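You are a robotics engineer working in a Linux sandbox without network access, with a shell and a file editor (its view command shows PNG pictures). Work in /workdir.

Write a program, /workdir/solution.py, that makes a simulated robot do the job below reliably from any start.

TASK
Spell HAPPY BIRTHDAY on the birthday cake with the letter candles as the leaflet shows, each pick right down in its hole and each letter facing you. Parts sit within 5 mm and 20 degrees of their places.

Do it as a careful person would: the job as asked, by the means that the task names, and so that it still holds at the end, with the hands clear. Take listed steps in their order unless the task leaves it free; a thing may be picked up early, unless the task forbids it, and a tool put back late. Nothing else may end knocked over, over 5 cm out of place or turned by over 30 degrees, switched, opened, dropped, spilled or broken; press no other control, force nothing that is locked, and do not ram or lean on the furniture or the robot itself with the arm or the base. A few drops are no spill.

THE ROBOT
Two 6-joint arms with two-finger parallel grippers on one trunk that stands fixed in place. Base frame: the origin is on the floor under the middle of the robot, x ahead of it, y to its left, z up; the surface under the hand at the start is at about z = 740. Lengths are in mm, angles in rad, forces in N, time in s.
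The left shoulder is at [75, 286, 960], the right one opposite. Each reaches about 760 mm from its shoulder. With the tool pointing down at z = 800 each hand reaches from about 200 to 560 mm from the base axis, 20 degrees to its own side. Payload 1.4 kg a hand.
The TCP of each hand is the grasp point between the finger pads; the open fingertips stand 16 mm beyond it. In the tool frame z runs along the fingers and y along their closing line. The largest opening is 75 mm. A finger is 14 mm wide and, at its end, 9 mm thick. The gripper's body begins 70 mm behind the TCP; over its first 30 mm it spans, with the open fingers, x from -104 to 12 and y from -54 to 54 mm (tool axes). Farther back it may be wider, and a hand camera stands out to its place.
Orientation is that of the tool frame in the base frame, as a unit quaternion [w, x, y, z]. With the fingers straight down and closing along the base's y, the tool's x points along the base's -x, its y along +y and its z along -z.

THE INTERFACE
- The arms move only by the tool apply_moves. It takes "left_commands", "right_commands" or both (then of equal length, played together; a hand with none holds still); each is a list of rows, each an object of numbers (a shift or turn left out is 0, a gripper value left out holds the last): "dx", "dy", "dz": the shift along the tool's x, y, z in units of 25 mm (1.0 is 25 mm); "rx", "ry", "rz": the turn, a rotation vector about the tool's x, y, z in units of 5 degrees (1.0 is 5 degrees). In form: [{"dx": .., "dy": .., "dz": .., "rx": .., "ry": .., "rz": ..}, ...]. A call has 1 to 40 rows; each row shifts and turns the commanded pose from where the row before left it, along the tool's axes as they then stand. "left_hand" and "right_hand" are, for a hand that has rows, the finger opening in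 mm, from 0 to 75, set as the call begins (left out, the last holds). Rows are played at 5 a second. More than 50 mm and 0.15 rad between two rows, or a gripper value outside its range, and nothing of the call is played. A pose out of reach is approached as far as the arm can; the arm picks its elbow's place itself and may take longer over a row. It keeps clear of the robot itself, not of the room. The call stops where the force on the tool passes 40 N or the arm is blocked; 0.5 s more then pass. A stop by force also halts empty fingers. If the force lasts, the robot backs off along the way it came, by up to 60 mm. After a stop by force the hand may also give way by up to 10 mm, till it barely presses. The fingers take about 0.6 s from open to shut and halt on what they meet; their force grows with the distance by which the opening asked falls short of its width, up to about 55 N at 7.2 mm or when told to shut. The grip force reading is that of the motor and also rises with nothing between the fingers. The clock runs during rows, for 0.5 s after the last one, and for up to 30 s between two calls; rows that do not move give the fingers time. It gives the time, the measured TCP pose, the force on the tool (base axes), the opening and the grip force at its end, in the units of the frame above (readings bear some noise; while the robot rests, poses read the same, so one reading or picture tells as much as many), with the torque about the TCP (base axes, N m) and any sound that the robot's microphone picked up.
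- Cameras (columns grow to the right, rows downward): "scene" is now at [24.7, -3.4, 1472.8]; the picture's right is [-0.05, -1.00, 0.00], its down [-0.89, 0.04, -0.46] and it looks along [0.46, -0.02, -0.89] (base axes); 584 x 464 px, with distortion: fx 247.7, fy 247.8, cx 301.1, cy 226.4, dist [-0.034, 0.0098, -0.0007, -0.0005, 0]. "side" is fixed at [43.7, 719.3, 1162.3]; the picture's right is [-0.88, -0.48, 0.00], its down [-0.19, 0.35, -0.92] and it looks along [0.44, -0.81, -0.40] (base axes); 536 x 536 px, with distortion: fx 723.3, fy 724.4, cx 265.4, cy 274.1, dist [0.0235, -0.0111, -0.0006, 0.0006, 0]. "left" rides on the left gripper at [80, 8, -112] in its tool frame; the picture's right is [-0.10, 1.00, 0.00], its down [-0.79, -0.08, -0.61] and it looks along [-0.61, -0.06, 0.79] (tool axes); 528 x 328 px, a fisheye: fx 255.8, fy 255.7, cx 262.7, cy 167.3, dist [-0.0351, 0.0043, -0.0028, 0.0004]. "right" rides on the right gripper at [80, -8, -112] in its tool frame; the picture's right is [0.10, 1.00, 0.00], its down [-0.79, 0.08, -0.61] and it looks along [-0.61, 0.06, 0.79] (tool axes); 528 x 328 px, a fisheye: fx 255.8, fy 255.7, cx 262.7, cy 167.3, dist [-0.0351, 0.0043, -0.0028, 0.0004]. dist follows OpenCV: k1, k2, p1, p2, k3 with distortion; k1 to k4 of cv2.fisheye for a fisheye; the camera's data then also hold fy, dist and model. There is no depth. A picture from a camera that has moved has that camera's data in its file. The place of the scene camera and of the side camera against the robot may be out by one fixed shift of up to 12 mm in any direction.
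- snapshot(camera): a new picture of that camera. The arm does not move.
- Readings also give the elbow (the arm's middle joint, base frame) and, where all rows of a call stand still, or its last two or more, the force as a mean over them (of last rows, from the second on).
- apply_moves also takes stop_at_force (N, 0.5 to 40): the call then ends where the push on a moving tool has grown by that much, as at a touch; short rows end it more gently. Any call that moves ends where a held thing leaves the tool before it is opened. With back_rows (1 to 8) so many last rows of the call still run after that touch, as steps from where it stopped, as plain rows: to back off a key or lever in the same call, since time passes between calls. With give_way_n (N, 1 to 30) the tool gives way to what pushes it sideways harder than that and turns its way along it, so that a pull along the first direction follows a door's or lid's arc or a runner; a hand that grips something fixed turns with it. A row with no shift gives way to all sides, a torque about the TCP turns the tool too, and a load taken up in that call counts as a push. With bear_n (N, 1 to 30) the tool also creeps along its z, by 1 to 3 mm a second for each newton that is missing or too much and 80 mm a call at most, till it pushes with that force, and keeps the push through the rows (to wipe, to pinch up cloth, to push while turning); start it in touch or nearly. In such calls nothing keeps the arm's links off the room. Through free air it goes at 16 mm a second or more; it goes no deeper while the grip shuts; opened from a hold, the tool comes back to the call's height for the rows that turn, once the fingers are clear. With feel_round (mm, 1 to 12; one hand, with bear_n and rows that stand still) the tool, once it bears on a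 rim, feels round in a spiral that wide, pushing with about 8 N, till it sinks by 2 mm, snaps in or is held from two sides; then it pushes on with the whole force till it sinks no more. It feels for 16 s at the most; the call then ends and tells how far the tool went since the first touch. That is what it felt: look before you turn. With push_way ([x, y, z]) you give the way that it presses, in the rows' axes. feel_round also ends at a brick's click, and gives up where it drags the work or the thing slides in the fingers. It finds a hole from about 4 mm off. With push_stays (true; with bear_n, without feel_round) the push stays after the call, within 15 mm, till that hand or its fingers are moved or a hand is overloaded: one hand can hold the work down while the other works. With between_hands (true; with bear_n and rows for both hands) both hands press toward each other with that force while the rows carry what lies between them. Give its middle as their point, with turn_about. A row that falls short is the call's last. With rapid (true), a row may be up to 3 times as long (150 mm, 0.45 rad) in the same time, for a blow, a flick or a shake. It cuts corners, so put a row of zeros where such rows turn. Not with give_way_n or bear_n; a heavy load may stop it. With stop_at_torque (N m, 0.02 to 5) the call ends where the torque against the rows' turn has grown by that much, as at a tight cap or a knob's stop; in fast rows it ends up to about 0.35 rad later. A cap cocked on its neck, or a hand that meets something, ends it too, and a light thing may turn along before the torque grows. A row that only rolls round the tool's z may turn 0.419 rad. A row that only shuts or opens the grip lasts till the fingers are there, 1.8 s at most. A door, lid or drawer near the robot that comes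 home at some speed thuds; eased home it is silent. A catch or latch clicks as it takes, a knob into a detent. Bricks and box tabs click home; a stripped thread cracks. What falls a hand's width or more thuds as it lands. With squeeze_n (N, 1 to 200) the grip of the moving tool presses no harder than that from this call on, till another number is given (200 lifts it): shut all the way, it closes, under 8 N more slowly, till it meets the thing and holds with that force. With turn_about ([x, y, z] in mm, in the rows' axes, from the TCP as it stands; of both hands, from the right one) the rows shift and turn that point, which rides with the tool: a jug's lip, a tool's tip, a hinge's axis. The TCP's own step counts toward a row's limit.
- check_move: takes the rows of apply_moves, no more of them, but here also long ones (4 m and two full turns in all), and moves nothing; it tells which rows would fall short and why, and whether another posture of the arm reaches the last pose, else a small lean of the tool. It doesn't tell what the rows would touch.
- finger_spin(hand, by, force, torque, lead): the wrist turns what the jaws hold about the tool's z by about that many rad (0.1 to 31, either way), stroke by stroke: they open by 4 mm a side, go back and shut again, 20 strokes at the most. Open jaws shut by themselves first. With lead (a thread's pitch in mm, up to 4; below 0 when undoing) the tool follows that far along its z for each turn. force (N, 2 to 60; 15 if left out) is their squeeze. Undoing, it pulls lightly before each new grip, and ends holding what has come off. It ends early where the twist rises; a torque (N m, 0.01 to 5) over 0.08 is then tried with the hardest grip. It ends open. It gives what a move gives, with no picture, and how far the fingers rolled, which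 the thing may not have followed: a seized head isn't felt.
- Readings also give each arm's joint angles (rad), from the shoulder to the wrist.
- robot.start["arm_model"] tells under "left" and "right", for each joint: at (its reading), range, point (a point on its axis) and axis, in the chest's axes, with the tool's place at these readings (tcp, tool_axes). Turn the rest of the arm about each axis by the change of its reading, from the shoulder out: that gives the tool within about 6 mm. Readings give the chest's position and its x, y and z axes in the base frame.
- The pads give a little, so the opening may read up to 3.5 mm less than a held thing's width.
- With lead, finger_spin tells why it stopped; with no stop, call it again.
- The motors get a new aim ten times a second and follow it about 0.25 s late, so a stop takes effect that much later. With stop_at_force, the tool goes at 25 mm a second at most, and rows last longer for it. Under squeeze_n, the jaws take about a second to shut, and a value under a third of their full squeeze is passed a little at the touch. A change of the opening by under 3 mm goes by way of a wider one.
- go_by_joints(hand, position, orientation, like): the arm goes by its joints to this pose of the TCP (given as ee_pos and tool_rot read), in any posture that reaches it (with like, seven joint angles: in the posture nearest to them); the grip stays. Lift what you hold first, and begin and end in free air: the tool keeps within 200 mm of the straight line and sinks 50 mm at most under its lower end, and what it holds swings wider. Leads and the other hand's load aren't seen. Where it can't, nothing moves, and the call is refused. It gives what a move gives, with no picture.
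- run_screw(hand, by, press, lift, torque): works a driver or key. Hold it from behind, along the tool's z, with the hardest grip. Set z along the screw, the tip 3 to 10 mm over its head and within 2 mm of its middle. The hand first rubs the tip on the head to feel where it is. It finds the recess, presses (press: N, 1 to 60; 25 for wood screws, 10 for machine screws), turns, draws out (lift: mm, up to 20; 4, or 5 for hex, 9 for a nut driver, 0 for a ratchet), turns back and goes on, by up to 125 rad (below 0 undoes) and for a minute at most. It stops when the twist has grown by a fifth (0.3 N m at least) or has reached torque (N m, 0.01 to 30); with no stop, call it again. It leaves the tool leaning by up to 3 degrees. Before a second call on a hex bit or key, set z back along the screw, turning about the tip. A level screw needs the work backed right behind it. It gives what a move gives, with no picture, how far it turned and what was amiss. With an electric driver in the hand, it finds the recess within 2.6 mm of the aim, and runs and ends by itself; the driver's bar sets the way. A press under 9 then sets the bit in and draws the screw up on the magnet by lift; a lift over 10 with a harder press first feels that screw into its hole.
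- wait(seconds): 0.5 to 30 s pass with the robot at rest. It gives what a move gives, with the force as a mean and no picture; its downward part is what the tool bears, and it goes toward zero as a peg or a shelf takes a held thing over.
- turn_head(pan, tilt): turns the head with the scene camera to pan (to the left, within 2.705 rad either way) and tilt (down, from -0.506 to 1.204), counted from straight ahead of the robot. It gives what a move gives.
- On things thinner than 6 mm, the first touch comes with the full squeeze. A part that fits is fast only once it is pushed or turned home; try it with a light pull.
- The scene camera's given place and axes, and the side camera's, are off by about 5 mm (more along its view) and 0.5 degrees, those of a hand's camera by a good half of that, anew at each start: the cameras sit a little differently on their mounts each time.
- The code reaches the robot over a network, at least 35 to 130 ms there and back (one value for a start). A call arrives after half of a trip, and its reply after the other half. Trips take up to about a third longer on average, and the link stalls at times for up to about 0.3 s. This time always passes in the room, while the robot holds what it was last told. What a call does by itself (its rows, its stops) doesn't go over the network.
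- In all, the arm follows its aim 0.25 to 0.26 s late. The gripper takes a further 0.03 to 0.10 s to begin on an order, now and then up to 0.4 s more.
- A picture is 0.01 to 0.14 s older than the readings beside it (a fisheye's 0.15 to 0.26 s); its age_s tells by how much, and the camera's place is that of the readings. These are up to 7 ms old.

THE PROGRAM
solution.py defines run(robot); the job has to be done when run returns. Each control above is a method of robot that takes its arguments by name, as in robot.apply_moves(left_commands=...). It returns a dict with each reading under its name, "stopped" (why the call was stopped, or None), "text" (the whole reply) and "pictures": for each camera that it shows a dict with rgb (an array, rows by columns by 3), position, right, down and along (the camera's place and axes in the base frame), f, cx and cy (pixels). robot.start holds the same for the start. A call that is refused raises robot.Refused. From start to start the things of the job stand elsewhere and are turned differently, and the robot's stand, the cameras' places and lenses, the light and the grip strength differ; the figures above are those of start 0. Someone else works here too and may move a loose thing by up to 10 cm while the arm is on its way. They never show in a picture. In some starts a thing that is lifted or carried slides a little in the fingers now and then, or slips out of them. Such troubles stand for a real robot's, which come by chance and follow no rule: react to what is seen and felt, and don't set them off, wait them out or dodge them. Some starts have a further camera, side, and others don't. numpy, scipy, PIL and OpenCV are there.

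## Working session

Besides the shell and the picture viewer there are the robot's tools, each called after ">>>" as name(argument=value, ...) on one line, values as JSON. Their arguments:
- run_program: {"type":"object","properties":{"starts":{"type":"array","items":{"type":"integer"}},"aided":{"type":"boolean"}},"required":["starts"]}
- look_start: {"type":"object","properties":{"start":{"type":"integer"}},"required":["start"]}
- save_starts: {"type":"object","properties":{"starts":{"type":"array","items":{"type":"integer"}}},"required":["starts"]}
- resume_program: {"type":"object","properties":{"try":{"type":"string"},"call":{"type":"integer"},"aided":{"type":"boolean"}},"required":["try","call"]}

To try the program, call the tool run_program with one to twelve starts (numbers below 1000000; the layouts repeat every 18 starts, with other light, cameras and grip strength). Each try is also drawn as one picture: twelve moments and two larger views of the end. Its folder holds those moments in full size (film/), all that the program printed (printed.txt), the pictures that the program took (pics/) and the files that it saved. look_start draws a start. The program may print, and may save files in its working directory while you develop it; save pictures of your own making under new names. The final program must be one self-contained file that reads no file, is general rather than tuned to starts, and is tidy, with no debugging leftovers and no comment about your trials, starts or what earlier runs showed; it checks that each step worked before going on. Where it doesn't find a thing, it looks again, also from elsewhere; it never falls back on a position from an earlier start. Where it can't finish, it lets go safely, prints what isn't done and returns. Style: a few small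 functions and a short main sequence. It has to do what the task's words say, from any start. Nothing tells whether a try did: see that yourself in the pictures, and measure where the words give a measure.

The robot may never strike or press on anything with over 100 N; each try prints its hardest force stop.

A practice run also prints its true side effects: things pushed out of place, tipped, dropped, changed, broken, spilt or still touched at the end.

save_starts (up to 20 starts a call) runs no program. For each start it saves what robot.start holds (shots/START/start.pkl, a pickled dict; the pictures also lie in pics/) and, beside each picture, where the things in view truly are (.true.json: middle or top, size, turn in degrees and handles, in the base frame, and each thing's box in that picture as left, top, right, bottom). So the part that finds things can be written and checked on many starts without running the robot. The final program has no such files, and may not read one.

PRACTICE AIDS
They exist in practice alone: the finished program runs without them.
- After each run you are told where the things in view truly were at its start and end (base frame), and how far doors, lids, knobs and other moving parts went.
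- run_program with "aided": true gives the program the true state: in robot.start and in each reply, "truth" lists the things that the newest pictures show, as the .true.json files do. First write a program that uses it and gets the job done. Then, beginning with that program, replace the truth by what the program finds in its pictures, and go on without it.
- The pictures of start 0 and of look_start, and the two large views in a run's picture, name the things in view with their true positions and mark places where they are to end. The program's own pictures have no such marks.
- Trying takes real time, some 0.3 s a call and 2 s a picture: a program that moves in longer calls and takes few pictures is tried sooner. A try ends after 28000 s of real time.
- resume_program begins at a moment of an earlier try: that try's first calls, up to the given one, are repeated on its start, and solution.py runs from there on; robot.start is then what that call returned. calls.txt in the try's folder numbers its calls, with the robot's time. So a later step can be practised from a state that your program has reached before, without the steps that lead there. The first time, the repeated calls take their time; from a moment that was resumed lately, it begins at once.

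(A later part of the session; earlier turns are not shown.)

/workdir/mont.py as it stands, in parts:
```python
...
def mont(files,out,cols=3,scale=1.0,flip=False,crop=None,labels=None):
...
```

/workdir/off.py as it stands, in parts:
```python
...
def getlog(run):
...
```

View /workdir/v/a.png

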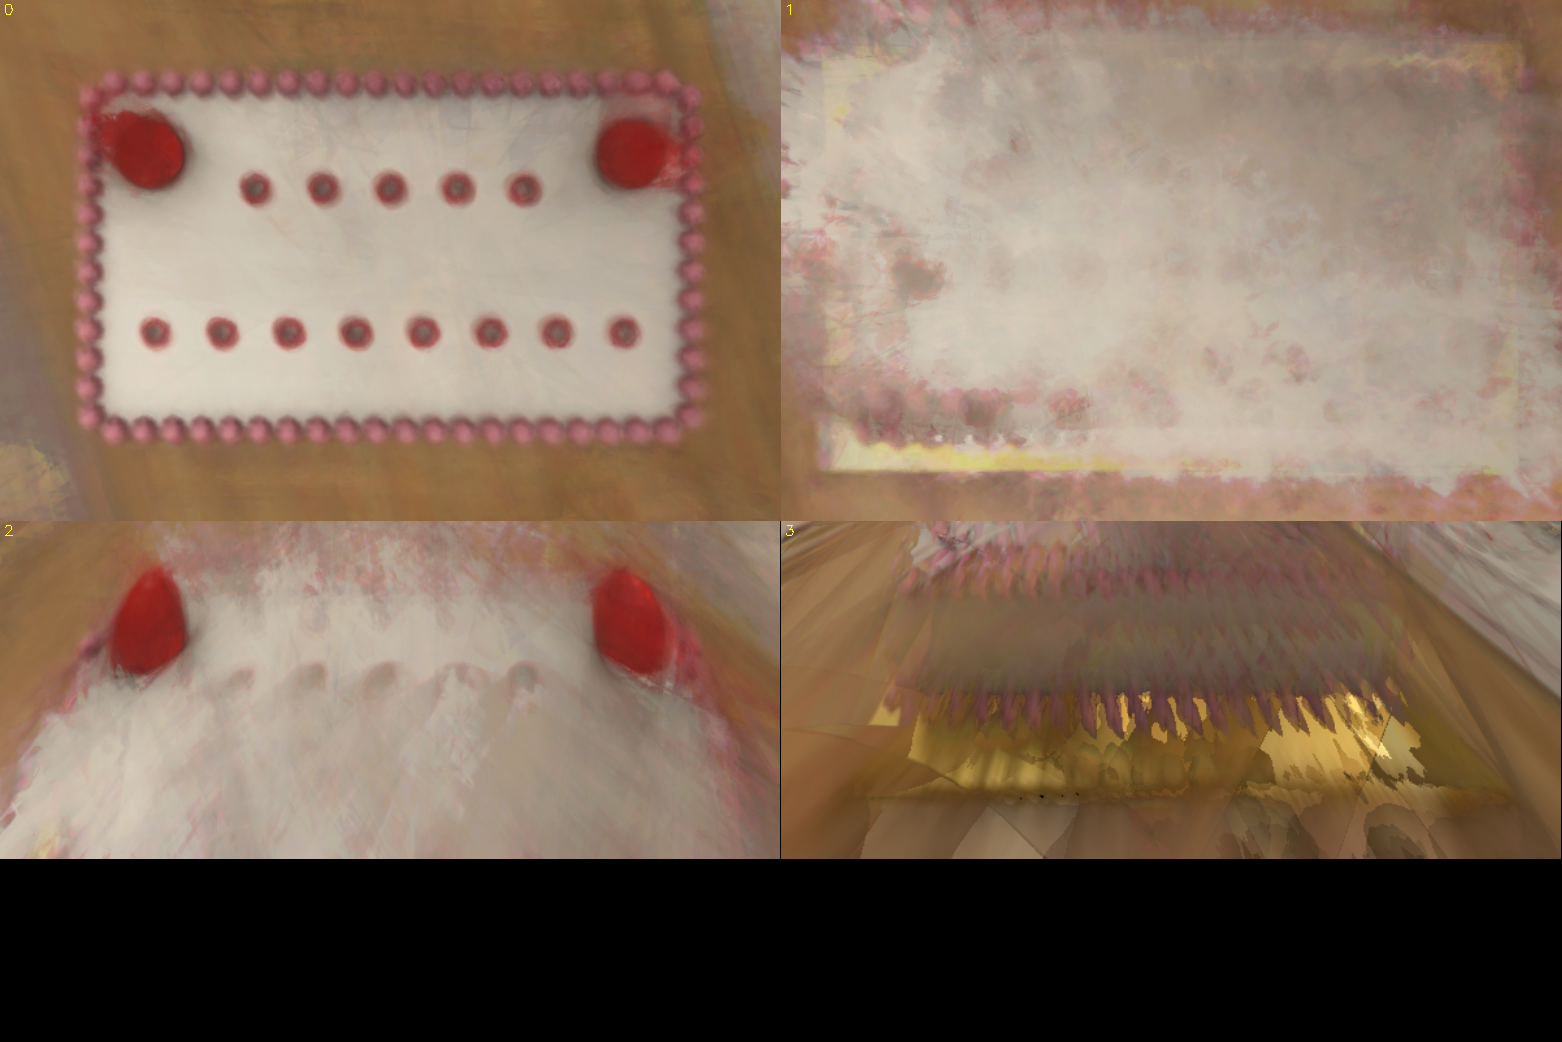

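```bash
cd /workdir && ls -la && cat src/a_core.py
```

```text
total 13756
drwxr-xr-x  8 agent agent     4096 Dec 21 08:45 .
drwxr-xr-x 22 root  root      4096 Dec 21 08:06 ..
-rw-r--r--  1 agent agent     2318 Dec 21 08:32 an1.py
-rw-r--r--  1 agent agent      902 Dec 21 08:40 an2.py
-rw-r--r--  1 agent agent     2875 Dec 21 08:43 an3.py
-rw-r--r--  1 agent agent     2099 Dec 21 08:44 an4.py
-rw-r--r--  1 agent agent     1824 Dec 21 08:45 an5.py
-rw-r--r--  1 agent agent     2713 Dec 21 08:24 exp_base.py
-rw-r--r--  1 agent agent     2080 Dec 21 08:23 geo.py
-rw-r--r--  1 agent agent     1301 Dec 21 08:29 kin.py
-rw-r--r--  1 agent agent      804 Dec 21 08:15 mont.py
-rw-r--r--  1 agent agent      654 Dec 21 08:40 off.py
drwxr-xr-x  2 agent agent     4096 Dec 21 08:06 pics
-rw-r--r--  1 agent agent 13649704 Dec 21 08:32 pnp1.pkl
-rw-r--r--  1 agent agent   340127 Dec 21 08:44 pnp2.pkl
drwxr-xr-x 10 agent agent     4096 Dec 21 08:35 runs
drwxr-xr-x 20 agent agent     4096 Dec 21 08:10 shots
-rw-r--r--  1 agent agent    12045 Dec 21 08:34 solution.py
drwxr-xr-x  2 agent agent     4096 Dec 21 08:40 src
drwxr-xr-x  3 agent agent     4096 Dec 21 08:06 start0
drwxr-xr-x  2 agent agent     4096 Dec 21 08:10 v
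import cv2
import numpy as np
from scipy import ndimage
from scipy.optimize import least_squares
from scipy.spatial.transform import Rotation

JOINTS = [0, 1, 3, 4, 5, 6]


# ---------------------------------------------------------------- poses (4 x 4 matrices, mm)

def pose(position=(0, 0, 0), rotation=np.eye(3)):
    matrix = np.eye(4)
    matrix[:3, :3], matrix[:3, 3] = rotation, position
    return matrix


def turn(axis, degrees):
    return cv2.Rodrigues(np.radians(degrees) * np.eye(3)["xyz".index(axis)])[0]


def rotvec(rotation):
    return Rotation.from_matrix(rotation[:3, :3]).as_rotvec()


def carry(frame, points):
    return np.asarray(points, float) @ frame[:3, :3].T + frame[:3, 3]


def inv(frame):
    return pose(-frame[:3, 3] @ frame[:3, :3], frame[:3, :3].T)


def shifted(frame, shift):
    return pose(frame[:3, 3] + shift, frame[:3, :3])


def heading(frame):
    return np.degrees(np.arctan2(frame[1, 0], frame[0, 0]))


def wrap(degrees):
    return (degrees + 180) % 360 - 180


def attitude(yaw, lean=0.0, roll=0.0):
    """Fingers down, the hand camera looking toward yaw, the hand leaning back toward its camera."""
    return turn("z", yaw) @ turn("x", roll) @ turn("y", -lean) @ np.diag([-1.0, 1.0, -1.0])


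def blend(first, last, share):
    swing = cv2.Rodrigues(rotvec(inv(first) @ last) * share)[0]
    return pose(first[:3, 3] + share * (last[:3, 3] - first[:3, 3]), first[:3, :3] @ swing)


def eased(count):
    share = np.arange(1, count + 1) / count
    return (share + (1 - np.cos(np.pi * share)) / 2) / 2


# ---------------------------------------------------------------- arms

class Trouble(Exception):
    """A step didn't work."""


class Arm:
    def __init__(self, robot, hand):
        self.robot, self.hand, self.side = robot, hand, 1 if hand == "left" else -1
        model, chest = robot.start["arm_model"][hand], np.array(robot.start["chest position"])
        self.zero, self.limits, self.pivots, self.axes = (
            np.array(model[key])[JOINTS] for key in ("at", "range", "point", "axis"))
        self.pivots = self.pivots + chest
        self.tool = pose(chest + model["tcp"], Rotation.from_matrix(np.transpose(model["tool_axes"])).as_matrix())
        self.note(robot.start)
        self.aim = self.read

    def note(self, reply):
        w, x, y, z = reply[self.hand + "_tool_rot"]
        self.read = pose(reply[self.hand + "_ee_pos"], Rotation.from_quat([x, y, z, w]).as_matrix())
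        self.joints = np.array(reply[self.hand + "_joint angles"])[JOINTS]
        self.force = np.array(reply[self.hand + "_wrist_force"])
        self.width = reply[self.hand + "_width"]

    def forward(self, joints):
        """The tool's pose and its Jacobian at these joint angles."""
        frame, axes, pivots = np.eye(4), [], []
        for axis, pivot, angle in zip(self.axes, self.pivots, joints - self.zero):
            axes.append(frame[:3, :3] @ axis)
            pivots.append(carry(frame, pivot))
            swing = cv2.Rodrigues(axis * angle)[0]
            frame = frame @ pose(pivot - swing @ pivot, swing)
        frame = frame @ self.tool
        return frame, np.vstack([np.cross(axes, frame[:3, 3] - pivots).T, np.transpose(axes)])

    def solve(self, goal, margin=0.02):
        """Joint angles for a tool pose, or None if it is out of reach."""
        low, high = self.limits[:, 0] + margin, self.limits[:, 1] - margin
        low[2] = max(low[2], 0.2 + margin)
        toward = goal[:2, 3] - self.pivots[0, :2]
        bearing = np.arctan2(toward[1], toward[0])
        roll = np.radians(wrap(heading(goal) + 180 - np.degrees(bearing)))
        joints = np.clip([-self.side * bearing, 0.6, 1.4, 1.0, 1.57, self.side * roll], low, high)
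        weight = np.array([1, 1, 1, 200, 200, 200.0])
        for _ in range(25):
            frame, jacobian = self.forward(joints)
            error = np.r_[goal[:3, 3] - frame[:3, 3], rotvec(goal @ inv(frame))] * weight
            if np.linalg.norm(error) < 0.2:
                return joints
            jacobian = jacobian * weight[:, None]
            step = np.linalg.solve(jacobian.T @ jacobian + 25 * np.eye(6), jacobian.T @ error)
            joints = np.clip(joints + step * min(1, 0.4 / np.abs(step).max()), low, high)
        return None

    def sweep(self, goal, share):
        """Poses on the way to the goal with all joints turning evenly."""
        first, last = self.solve(self.aim, -0.03), self.solve(goal, 0.0)
        if last is None:
            raise Trouble(f"the {self.hand} hand can't reach {goal[:3, 3].round()}")
        first = self.joints if first is None else first
        return [self.forward(first + s * (last - first))[0] for s in share[:-1]] + [goal]

    def rows(self, path):
        rows = []
        for goal in path:
            step, self.aim = inv(self.aim) @ goal, goal
            values = np.r_[step[:3, 3] / 25, np.degrees(rotvec(step)) / 5]
            rows.append(dict(zip(("dx", "dy", "dz", "rx", "ry", "rz"), values.tolist())))
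        return rows


def play(paths, **options):
    """Lead the arms along their lists of poses. Tells whether they were led to the end."""
    for first in range(0, max(map(len, paths.values())), 40):
        rows = {arm.hand + "_commands": arm.rows(path[first:first + 40]) for arm, path in paths.items()}
        reply = next(iter(paths)).robot.apply_moves(**rows, **options)
        halted = bool(reply["stopped"]) or "out of reach" in reply["text"]
        for arm in paths:
            arm.note(reply)
            trace_move(arm, reply)  #DEV
            if halted:
                arm.aim = arm.read
        if halted:
            return False
    return True


def move(goals, step=30.0, rest=1, straight=False, **options):
    """Move one arm or both, by at most about step mm a row, and let them come to rest."""
    count = 1
    while True:
        share = eased(count)
        paths = {arm: [blend(arm.aim, goal, s) for s in share] if straight else arm.sweep(goal, share)
                 for arm, goal in goals.items()}
        steps = [inv(a) @ b for arm, path in paths.items() for a, b in zip([arm.aim] + path, path)]
        excess = max(max(np.linalg.norm(s[:3, 3]) / step, np.linalg.norm(rotvec(s)) / 0.14) for s in steps)
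        if excess <= 1:
            return play({arm: path + path[-1:] * rest for arm, path in paths.items()}, **options)
        count = int(np.ceil(count * excess))


# ---------------------------------------------------------------- cameras

class View:
    """A picture and the pose of its camera."""

    def __init__(self, picture):
        self.rgb, self.fisheye = np.asarray(picture["rgb"]), picture["model"] == "fisheye"
        self.focal = np.array([picture["f"], picture["fy"]])
        self.centre = np.array([picture["cx"], picture["cy"]])
        self.dist = np.array(picture["dist"], float)
        axes = np.transpose([picture["right"], picture["down"], picture["along"]])
        self.camera = pose(picture["position"], Rotation.from_matrix(axes).as_matrix())
        self.log = np.log(self.rgb.astype(np.float32) + 10)

    def pixels(self, points, camera):
        """Where points show, given the camera's pose in their frame."""
        x, y, z = np.moveaxis(carry(inv(camera), points), -1, 0)
        k = self.dist
        if self.fisheye:
            radius = np.hypot(x, y) + 1e-9
            angle = np.arctan2(radius, z)
            scale = angle * np.polyval([*k[::-1], 1], np.minimum(angle, 1.3) ** 2) / radius
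            return np.stack([x * scale, y * scale], -1) * self.focal + self.centre
        x, y = x / np.maximum(z, 1), y / np.maximum(z, 1)
        r2 = np.minimum(x * x + y * y, 4)
        scale = np.polyval([k[4], k[1], k[0], 1], r2)
        return np.stack([x * scale + 2 * k[2] * x * y + k[3] * (r2 + 2 * x * x),
                         y * scale + 2 * k[3] * x * y + k[2] * (r2 + 2 * y * y)], -1) * self.focal + self.centre

    def rays(self, pixels, camera):
        undistort = cv2.fisheye.undistortPoints if self.fisheye else cv2.undistortPoints
        flat = ((np.reshape(pixels, (-1, 1, 2)) - self.centre) / self.focal).astype(float)
        rays = np.c_[undistort(flat, np.eye(3), self.dist).reshape(-1, 2), np.ones(len(flat))]
        return rays / np.linalg.norm(rays, axis=1, keepdims=True) @ camera[:3, :3].T

    def on_level(self, pixels, camera, z):
        rays = self.rays(pixels, camera)
        return camera[:3, 3] + rays * (z - camera[2, 3]) / rays[:, 2:]

    def sample(self, image, points, camera):
        """The image's values at a grid of points; 0 outside the picture."""
        return cv2.remap(image, self.pixels(points, camera).astype(np.float32), None, cv2.INTER_LINEAR)


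def grid(half_x, half_y, step, z=0.0):
    x, y = np.meshgrid(np.arange(-half_x, half_x + step / 2, step), np.arange(-half_y, half_y + step / 2, step))
    return np.stack([x, y, np.full_like(x, z, float)], -1)


def snap(robot, camera):
    reply = robot.snapshot(camera=camera)
    trace_snap(camera, reply)  #DEV
    return View(reply["pictures"][camera])
```

```bash
cd /workdir && cat src/b_cake.py src/dev.py src/exp2.py off.py an3.py an4.py mont.py
```

```text
# ---------------------------------------------------------------- the cake in a hand camera
# The cake's frame: x along the writing, y toward the strawberries, z up from the icing.

HOLES = np.array([[26 * (i - 2), 28, 0] for i in range(5)] + [[26 * (i - 3.5), -28, 0] for i in range(8)], float)
RIM, BEAD = np.array([116.5, 66.5, 1.0]), 4.5


def peaks(score, least, size):
    """Sub-pixel places (column, row) of the local maxima, the highest first."""
    rows, columns = np.nonzero(((score == ndimage.maximum_filter(score, size)) & (score > least))[1:-1, 1:-1])
    found = []
    for r, c in sorted(zip(rows + 1, columns + 1), key=lambda at: -score[at]):
        lines = score[r, c - 1:c + 2], score[r - 1:r + 2, c]
        found.append([c, r] + np.array([(a - b) / (2 * (a + b - 2 * m) - 1e-9) for a, m, b in lines]))
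    return np.reshape(found, (-1, 2))


def ring_pixels(view, camera):
    """The middles of the red rings that are in full view."""
    step, half = 0.75, np.array([165.0, 105.0])
    radius = np.linalg.norm(grid(8.25, 8.25, step), axis=-1)
    ring = np.exp(-((radius - 4.7) / 1.9) ** 2).astype(np.float32)
    red = view.sample(view.log[..., 0] - view.log[..., 1], grid(*half, step), camera)
    likeness = cv2.matchTemplate(red, ring, cv2.TM_CCOEFF_NORMED)
    contrast = cv2.matchTemplate(red, ring, cv2.TM_CCOEFF) / (ring.var() * ring.size)
    spots = peaks(np.where(contrast > 0.2, likeness, 0), 0.78, 11) * step + 8.25 - half
    return view.pixels(np.c_[spots, np.zeros(len(spots))], camera)


def rim_stations():
    """Points along the piped rim, with the rim's outward direction."""
    long = [([x, side * RIM[1], RIM[2]], [0, side, 0]) for side in (1, -1) for x in np.arange(-102, 103, 12)]
    short = [([side * RIM[0], y, RIM[2]], [side, 0, 0]) for side in (1, -1) for y in np.arange(-54, 55, 12)]
    return np.array(long + short, float).transpose(1, 0, 2)


def rim_pixels(view, camera, search):
    """Where the white icing meets the pink rim. Gives the stations at which it shows, and the pixels."""
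    points, outward = rim_stations()
    along = np.cross(outward, [0, 0, 1])
    to_camera = camera[:3, 3] - points
    inset = BEAD * np.hypot(np.sum(to_camera * outward, 1), to_camera[:, 2]) / to_camera[:, 2]
    across = np.arange(-search - 4, search + 4.1, 0.5)
    line = points[:, None] + (across - inset[:, None])[..., None] * outward[:, None]
    strip = line[:, :, None] + np.linspace(-5, 5, 9)[:, None] * along[:, None, None]
    logs = view.sample(view.log, strip.reshape(len(points), -1, 3), camera).reshape(*strip.shape)
    pink = (logs @ [1, -2, 1]).mean(2)
    rise = ndimage.gaussian_filter1d(pink, 2.0, order=1)[:, 7:-7]
    seen, spots = [], []
    for i, slope in enumerate(rise):
        k = slope.argmax()
        inside, bead = logs[i, k:k + 3], logs[i, k + 11:k + 15]
        white = inside.min() > np.log(60) and np.ptp(inside @ [1, -1, 0]) < 0.25
        if 0 < k < len(slope) - 1 and slope[k] > 0.03 and white and (bead @ [1, -1, 0]).min() > 0.15:
            a, m, b = slope[k - 1:k + 2]
            seen.append(i)
            spots.append(line[i, k + 7] + 0.25 * (a - b) / (a + b - 2 * m) * outward[i])
    return np.array(seen, int), view.pixels(np.reshape(spots, (-1, 3)), camera)


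def nudged(camera, change):
    """The camera turned (degrees) and shifted (mm)."""
    return pose(camera[:3, 3] + change[3:], cv2.Rodrigues(np.radians(change[:3]))[0] @ camera[:3, :3])


def fit_cake(view, guess, rings):
    """Refine the camera's pose in the cake's frame. Also gives how much of the cake agrees with it."""
    points, outward = rim_stations()
    change = np.zeros(6)
    for search in (12, 8, 4):
        camera = nudged(guess, change)
        gaps = np.linalg.norm(view.on_level(rings, camera, 0)[:, None] - HOLES, axis=2) if len(rings) else np.zeros((0, 1))
        near = gaps.min(1) < search
        holes, spots = HOLES[gaps.argmin(1)[near]], rings[near]
        seen, edges = rim_pixels(view, camera, search)
        if len(seen) < 6:
            return guess, 0
        rays = view.rays(edges, np.eye(4))

        def misses(change):
            camera = nudged(guess, change)
            normal = np.cross(np.cross(outward[seen], [0, 0, 1]), rays @ camera[:3, :3].T)
            normal *= np.sign(np.sum(normal * outward[seen], 1))[:, None] / np.linalg.norm(normal, axis=1)[:, None]
            rim = np.sum((points[seen] - camera[:3, 3]) * normal, 1) - BEAD
            return np.r_[(view.pixels(holes, camera) - spots).ravel() / 0.25, rim / 0.7, change / [5, 5, 5, 30, 30, 30]]

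        fit = least_squares(misses, change, loss="soft_l1" if search > 4 else "cauchy", ftol=1e-4)
        change = fit.x
    good = np.abs(fit.fun[:-6]) < 2
    on_rings, on_rim = good[:2 * len(holes)], good[2 * len(holes):]
    ends = np.sum(on_rim & (outward[seen, 0] != 0))
    STATE["fit"] = dict(rings=len(rings), holes=len(holes), on_rings=on_rings.sum(), on_rim=on_rim.sum(), seen=seen, edges=edges, spots=spots, ends=ends, res=fit.fun)  #DEV
    return nudged(guess, change), on_rings.sum() + on_rim.sum() if ends >= 3 else 0


def track_cake(view, guess, leeway=45):
    """The camera's pose in the cake's frame, or None if the cake isn't about where it was expected."""
    rings = ring_pixels(view, guess)
    shifts = [np.zeros(3)]
    if len(rings):
        spots = view.on_level(rings, guess, 0)
        offsets = (HOLES[:, None] - spots).reshape(-1, 3)
        votes = np.exp(-np.sum((offsets[:, None] - offsets) ** 2, 2) / 50).sum(1)
        for i in np.argsort(-votes):
            new = min(np.linalg.norm(offsets[i] - s) for s in shifts) > 7
            if new and np.linalg.norm(offsets[i]) < leeway and votes[i] > 0.5 * votes.max() and len(shifts) < 5:
                shifts.append(offsets[i])
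    camera, support = max((fit_cake(view, shifted(guess, s), rings) for s in shifts), key=lambda fit: fit[1])
    if support < 20:
        return None
    camera, support = fit_cake(view, camera, ring_pixels(view, camera))
    return camera if support >= 20 else None


# ---------------------------------------------------------------- development only
import pickle as _pickle, time as _time
np.set_printoptions(precision=1, suppress=True, linewidth=200)
LOG = []
_dev = open("dev.txt", "w")
def dbg(*a):
    print(*a, file=_dev, flush=True)
STATE = {"verbose": True, "arms": {}, "truth": None, "tag": "", "t": 0}
def trace_move(arm, reply):
    STATE["arms"][arm.hand] = dict(read=arm.read, aim=arm.aim, joints=arm.joints, width=arm.width, force=arm.force)
    STATE["t"] = reply["t"]
    extra = [l for l in reply['text'].split('\n') if not l.startswith(('t:', 'left_', 'right_', 'chest', 'head', 'left joints allow', 'right joints allow', 'stops so far'))]
    LOG.append(("move", arm.hand, reply["t"], dict(STATE["arms"][arm.hand]), extra))
    if STATE["verbose"] or extra:
        dbg("   ", arm.hand[0], reply["t"], arm.read[:3, 3], "err", arm.read[:3, 3] - arm.aim[:3, 3], np.degrees(rotvec(arm.read @ inv(arm.aim))), "F", arm.force, "w", arm.width, reply[arm.hand + "_grip_force"], extra or "")
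def trace_snap(camera, reply):
    STATE["truth"] = reply.get("truth")
    p = dict(reply["pictures"][camera]); p["png"] = cv2.imencode(".png", np.asarray(p.pop("rgb")))[1]
    LOG.append(("snap", camera, p, {h: dict(a) for h, a in STATE["arms"].items()}, reply.get("truth"), STATE["tag"], STATE["t"], dict(STATE.get("info", {}))))
def tag(text, **info):
    STATE["tag"] = text; STATE["info"] = info
def true_thing(name):
    t = [t for t in STATE["truth"] if name in t["name"]][0]
    return pose([*t["centre"][:2], t["foot_top_z"][1]], turn("z", t["yaw"]))
def save_log(robot):
    _pickle.dump(({k: v for k, v in robot.start.items() if k != "pictures"}, LOG), open("log.pkl", "wb"))
def run(robot):
    try: main(robot)
    finally: save_log(robot)
def park(arm): return pose([230, arm.side*480, 980], attitude(0))
def main(robot):
    rng=np.random.default_rng(1)
    arms=[Arm(robot,h) for h in ('left','right')]
    move({a:park(a) for a in arms})
    tag('scene'); snap(robot,'scene')
    for arm in arms:
        cake=true_thing('cake'); block=true_thing('pale' if arm.side>0 else 'dark')
        n=0
        while n<22:
            ps=-arm.side*(rng.uniform(-30,110) if n<12 else 90+rng.uniform(-5,5))
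            p=np.r_[cake[:2,3]+rng.uniform(-1,1,2)*[50,90],rng.uniform(868,910)]
            g=pose(p,attitude(ps,rng.uniform(0,30)))
            if arm.solve(g,0.05) is None: continue
            move({arm:g},rest=2,**{arm.hand+'_hand':8 if n%2 else 30}); tag('cake'); snap(robot,arm.hand); n+=1
            cake=true_thing('cake')
        for (x,y,z,lean) in [(0,-15,110,10),(-52,20,80,20),(0,-50,70,20),(52,20,65,20),(52,-50,65,20)]:
            for off in (0,15,30,45):
                g=pose(carry(block,[x*arm.side,y,z]),attitude(heading(block)+90-arm.side*(90-off),lean))
                if arm.solve(g,0.05) is not None:
                    move({arm:g},rest=2,**{arm.hand+'_hand':30}); tag('block'); snap(robot,arm.hand); break
        move({arm:park(arm)})
        tag('scene'); snap(robot,'scene')
import pickle,glob,sys,os,time
from mont import mont
def load(*parts):
    g={}
    src=''.join(open('/workdir/src/'+p+'.py').read() for p in parts)+open('/workdir/src/dev.py').read().replace('open("dev.txt", "w")','__import__("sys").stdout')
    open('/tmp/_off.py','w').write(src)
    exec(compile(src,'/tmp/_off.py','exec'),g); return g
def getlog(run):
    import cv2
    st,L=pickle.load(open(f'/workdir/runs/{run}/log.pkl','rb'))
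    S=[]
    for l in L:
        if l[0]=='snap':
            p=dict(l[2]); p['rgb']=cv2.imdecode(p['png'],1)
            S.append(dict(cam=l[1],pic=p,arms=l[3],truth=l[4],tag=l[5],t=l[6],info=l[7]))
    return st,S,L
from off import *
globals().update(load('a_core','b_cake'))
np.set_printoptions(precision=2)
def ringpnp(v,guess):
    rings=ring_pixels(v,guess)
    if len(rings)<6: return None
    spots=v.on_level(rings,guess,0); best=[]
    off=(HOLES[:,None]-spots).reshape(-1,3); off=off[np.linalg.norm(off,axis=1)<45]
    votes=np.exp(-np.sum((off[:,None]-off)**2,2)/50).sum(1); sh=[]
    for i in np.argsort(-votes):
        if all(np.linalg.norm(off[i]-s)>7 for s in sh) and len(sh)<3: sh.append(off[i])
    for s in sh:
        c=shifted(guess,s)
        for it in range(3):
            if it==2: rings=ring_pixels(v,c)
            if len(rings)<5: break
            g=np.linalg.norm(v.on_level(rings,c,0)[:,None]-HOLES,axis=2); n=g.min(1)<10; a=g.argmin(1)[n]
            r=least_squares(lambda x:np.r_[(v.pixels(HOLES[a],nudged(c,x))-rings[n]).ravel()/.2,x/[5,5,5,30,30,30]],np.zeros(6),loss='soft_l1'); c=nudged(c,r.x)
        else:
            if (a<5).sum()>=2 and (a>=5).sum()>=2: best.append(((abs(r.fun[:-6])<2).sum()-np.linalg.norm(s)/20,c,len(a),np.median(abs(r.fun[:-6]))*.2))
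    return max(best,key=lambda b:b[0])[1:] if best else None
out=[];ims=[]
for s in (0,7,13,16):
    st,S,L=getlog(f'006_start{s}')
    for k,e in enumerate(S):
        if e['tag']!='cake': continue
        STATE['truth']=e['truth']; cake=true_thing('cake'); cake[2,3]=804
        v=View(e['pic']); r=ringpnp(v,inv(cake)@v.camera)
        if r is None: print(s,k,'lost',end='; '); continue
        c,n,rms=r
        seen,edges=rim_pixels(v,c,5)
        out.append(dict(s=s,k=k,h=e['cam'],cam=c,read=v.camera,cake=cake,arm=e['arms'][e['cam']],n=n,rms=rms,seen=seen,rays=v.rays(edges,c) if len(seen) else np.zeros((0,3))))
        if k in (5,16) :
            im=cv2.resize(v.rgb[:,:,::-1],None,fx=2,fy=2,interpolation=cv2.INTER_CUBIC)
            for p in edges: cv2.circle(im,tuple(int(x) for x in p*2+.5),2,(0,255,0),-1)
            ims.append(im[:480,250:800])
pickle.dump(out,open('pnp2.pkl','wb'))
mont(ims,'v/a.png',cols=4,flip=True,scale=0.75)
print(len(out),np.percentile([o['rms'] for o in out],[10,50,90,100]))
P,O=rim_stations()
for s in (0,7,13,16):
    G=[o for o in out if o['s']==s and o['n']>=9]
    I=np.concatenate([o['seen'] for o in G]);Rr=np.concatenate([o['rays'] for o in G]);C=np.concatenate([np.tile(o['cam'][:3,3],(len(o['seen']),1)) for o in G])
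    n=np.cross(np.cross(O[I],[0,0,1]),Rr); n*=np.sign((n*O[I]).sum(1))[:,None]/np.linalg.norm(n,axis=1)[:,None]
    def f(x):
        p=P[I]+O[I]*[x[0],x[1],0]+[0,0,x[2]]
        return ((p-C)*n).sum(1)-x[3]
    r=least_squares(f,[0,0,0,4.5],loss='soft_l1',f_scale=.3)
    print(s,len(G),len(I),RIM+r.x[:3],r.x[3],np.percentile(abs(r.fun),[50,90]))
    ang=np.degrees(np.arcsin(n[:,2]))
    print([(a,round(float(np.median(f([0,0,0,0])[(ang>a)&(ang<a+15)])),2)) for a in range(-60,75,15) if ((ang>a)&(ang<a+15)).sum()>5])
from off import *
globals().update(load('a_core','b_cake'))
np.set_printoptions(precision=2)
D=pickle.load(open('pnp2.pkl','rb'))
class Rb: pass
def gravity(arm,q):
    # lever arms of gravity: elbow mass, wrist mass
    frame,J=arm.forward(q); return frame,J
for s in (0,7,13,16):
    st,S,L=getlog(f'006_start{s}'); rb=Rb(); rb.start=st
    for h in ('left','right'):
        arm=Arm(rb,h); G=[o for o in D if o['s']==s and o['h']==h and o['n']>=7]
        E=[];Js=[];Q=[];dQ=[]
        for o in G:
            W=o['cake']@o['cam']; rd=o['read']
            e=np.r_[W[:3,3]-rd[:3,3],rotvec(W@inv(rd))]
            fr,J=arm.forward(o['arm']['joints']); J=J.copy(); J[:3]+=np.cross(J[3:].T,rd[:3,3]-fr[:3,3]).T
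            E.append(e);Js.append((J,rd,o['cake']));Q.append(o['arm']['joints'])
        w=np.array([1,1,1,200,200,200.])
        def design(J,rd,cake,q):
            A=[J]
            A.append(np.r_[rd[:3,:3],np.zeros((3,3))]); A.append(np.r_[np.zeros((3,3)),rd[:3,:3]])
            A.append(np.r_[np.eye(3),np.zeros((3,3))]); A.append(np.r_[np.cross([0,0,1],rd[:3,3]-cake[:3,3]),0,0,1][:,None])
            return np.hstack(A)
        A=np.array([design(*j,q) for j,q in zip(Js,Q)]); E=np.array(E)
        pri=1/np.r_[[0.05]*6,[3]*3,[0.006]*3,0.5,0.5,2,0.006]
        ok=np.ones(len(E),bool)
        for it in range(3):
            M=np.vstack([(A[ok]*w[:,None]).reshape(-1,A.shape[2]),np.diag(pri)]); y=np.r_[(E[ok]*w).ravel(),np.zeros(len(pri))]
            x=np.linalg.lstsq(M,y,rcond=None)[0]; r=E-A@x; ok=np.linalg.norm(r*w,axis=1)<15
        print(s,h,ok.sum(),len(ok),'offs',np.degrees(x[:6]),'mount',x[6:9],np.degrees(x[9:12]),'cake',x[12:15])
        print('    rms',r[ok,:3].std(0),np.degrees(r[ok,3:].std(0)))
        dq=np.array([np.linalg.solve(j[0],rr) for j,rr in zip(Js,r)])
        print('    joint rms',np.degrees(dq[ok].std(0)))
        if s in(0,16) and h=='left':
            pq=None
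            for o,q,d in zip(G,Q,dq):
                prev=[e for e in S][o['k']-1]['arms'][h]['joints']
                print('      ',q,np.sign(q-prev).astype(int),np.degrees(d))
import cv2, numpy as np, sys
def mont(files,out,cols=3,scale=1.0,flip=False,crop=None,labels=None):
    ims=[]
    for i,f in enumerate(files):
        im=cv2.imread(f) if isinstance(f,str) else f
        if crop: im=im[crop[1]:crop[3],crop[0]:crop[2]]
        if flip: im=im[::-1,::-1]
        im=cv2.resize(im,None,fx=scale,fy=scale,interpolation=cv2.INTER_CUBIC)
        lab=labels[i] if labels else (f.split('/')[-1][:-4] if isinstance(f,str) else str(i))
        cv2.putText(im,lab,(3,14),0,0.5,(0,255,255),1)
        ims.append(im)
    h=max(i.shape[0] for i in ims); w=max(i.shape[1] for i in ims)
    rows=(len(ims)+cols-1)//cols
    M=np.zeros((rows*h,cols*w,3),np.uint8)
    for k,im in enumerate(ims): M[k//cols*h:k//cols*h+im.shape[0],k%cols*w:k%cols*w+im.shape[1]]=im
    cv2.imwrite(out,M)
```

View /workdir/start0/pics/000_scene.png

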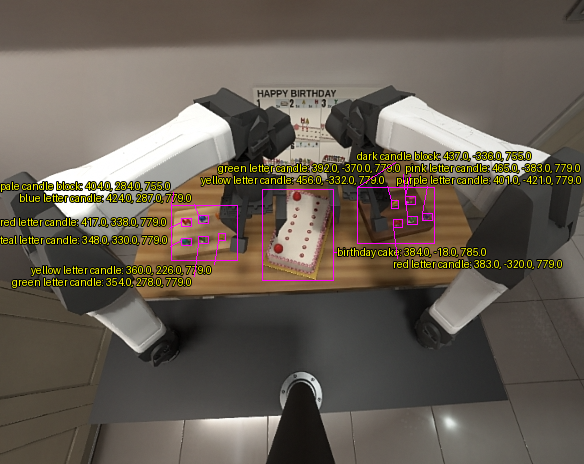

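View /workdir/start0/pics/000_side.png

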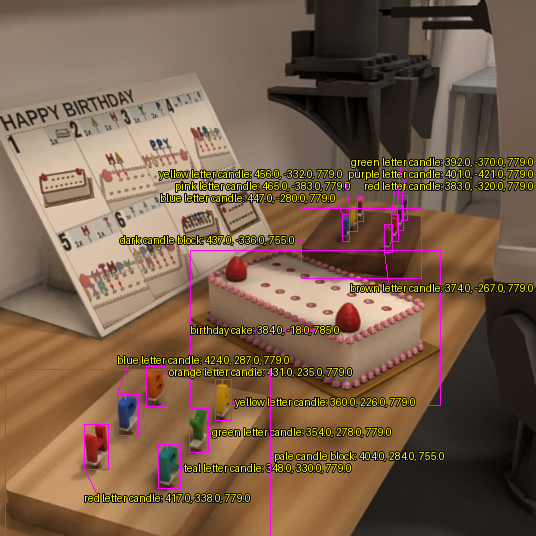

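```bash
cd /workdir && cat > /tmp/m.py <<'E'
import sys; sys.path.insert(0,'/workdir')
from off import *
import cv2
st,S,L=getlog('006_start0')
idx=[3,14,18,23,25,26]
mont([S[i]['pic']['rgb'][:,:,::-1].copy() for i in idx],'v/a.png',cols=3,flip=True)
print(S[0]['truth'][0])
print([k for k in st.keys()])
E
python /tmp/m.py; cat an5.py
```

```text
{'name': 'birthday cake', 'centre': [384.0, -18.0, 785.0], 'size': [270.0, 170.0, 90.0], 'yaw': -19.0, 'tilt': 0, 'foot_top_z': [740.0, 830.0]}
['stopped', 'text', 't', 'left_ee_pos', 'left_tool_rot', 'left_wrist_force', 'left_torque', 'left_width', 'left_grip_force', 'left_joint angles', 'left_elbow', 'right_ee_pos', 'right_tool_rot', 'right_wrist_force', 'right_torque', 'right_width', 'right_grip_force', 'right_joint angles', 'right_elbow', 'chest position', 'chest axes', 'head pan, tilt', 'truth', 'arm_model']
from off import *
globals().update(load('a_core','b_cake'))
np.set_printoptions(precision=2)
D=pickle.load(open('pnp2.pkl','rb'))
SS={s:getlog(f'006_start{s}')[1] for s in (0,7,13,16)}
V=[(View(SS[o['s']][o['k']]['pic']),o['cam']) for o in D if o['n']>=10]
print(len(V))
def mosaic(P):
    A=[]
    for v,c in V:
        im=v.sample(v.rgb,P,c).astype(np.float32); im[im.sum(2)<170]=np.nan; A.append(im)
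    return np.nanmedian(np.array(A),0),np.array(A)
import warnings; warnings.simplefilter('ignore')
V=V[::2]
ims=[]
for z in (2,-60):
    P=grid(150,100,0.5,z); m,A=mosaic(P); m=np.nan_to_num(m)
    im=cv2.resize(m[::-1,:,::-1].astype(np.uint8),None,fx=1.3,fy=1.3); ims.append(im)
    if z==2:
        pk=np.log(m+10)@[1,-2,1]
        b=ndimage.gaussian_filter(pk,5)-ndimage.gaussian_filter(pk,9)
        B=peaks(b,0.05,13)*0.5-[150,100]; B=B[(abs(B[:,0])>111)|(abs(B[:,1])>60)]
        print(len(B)); print(B[np.argsort(np.arctan2(B[:,1],B[:,0]))].round(1).tolist())
    else:
        g=np.log(m+10)@[0,1,-1]
        for nm,pr,h in(('x',g[100:300].mean(0),150),('y',g[:,100:500].mean(1),100)):
            d=np.gradient(pr); print(nm,d[:70].argmax()*.5-h,(len(d)-70+d[-70:].argmin())*.5-h)
# vertical slices: through a strawberry, and along the board's edge
for y in (38.5,):
    U,W=np.meshgrid(np.arange(-150,150,.5),np.arange(50,-80,-.5)); m,A=mosaic(np.stack([U,U*0+y,W],-1)); ims.append(cv2.resize(np.nan_to_num(m)[:,:,::-1].astype(np.uint8),None,fx=1.3,fy=1.3))
U,W=np.meshgrid(np.arange(-150,150,.5),np.arange(50,-80,-.5)); V=[(v,c) for v,c in V if c[1,3]>110]; print(len(V)); m,A=mosaic(np.stack([U,U*0+85,W],-1)); ims.append(cv2.resize(np.nan_to_num(m)[:,:,::-1].astype(np.uint8),None,fx=1.3,fy=1.3))
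print(np.c_[W[200:240,0],np.nanmean(m[200:240,150:450],1)].round(0)[::2].tolist())
mont(ims,'v/a.png',cols=2)
```

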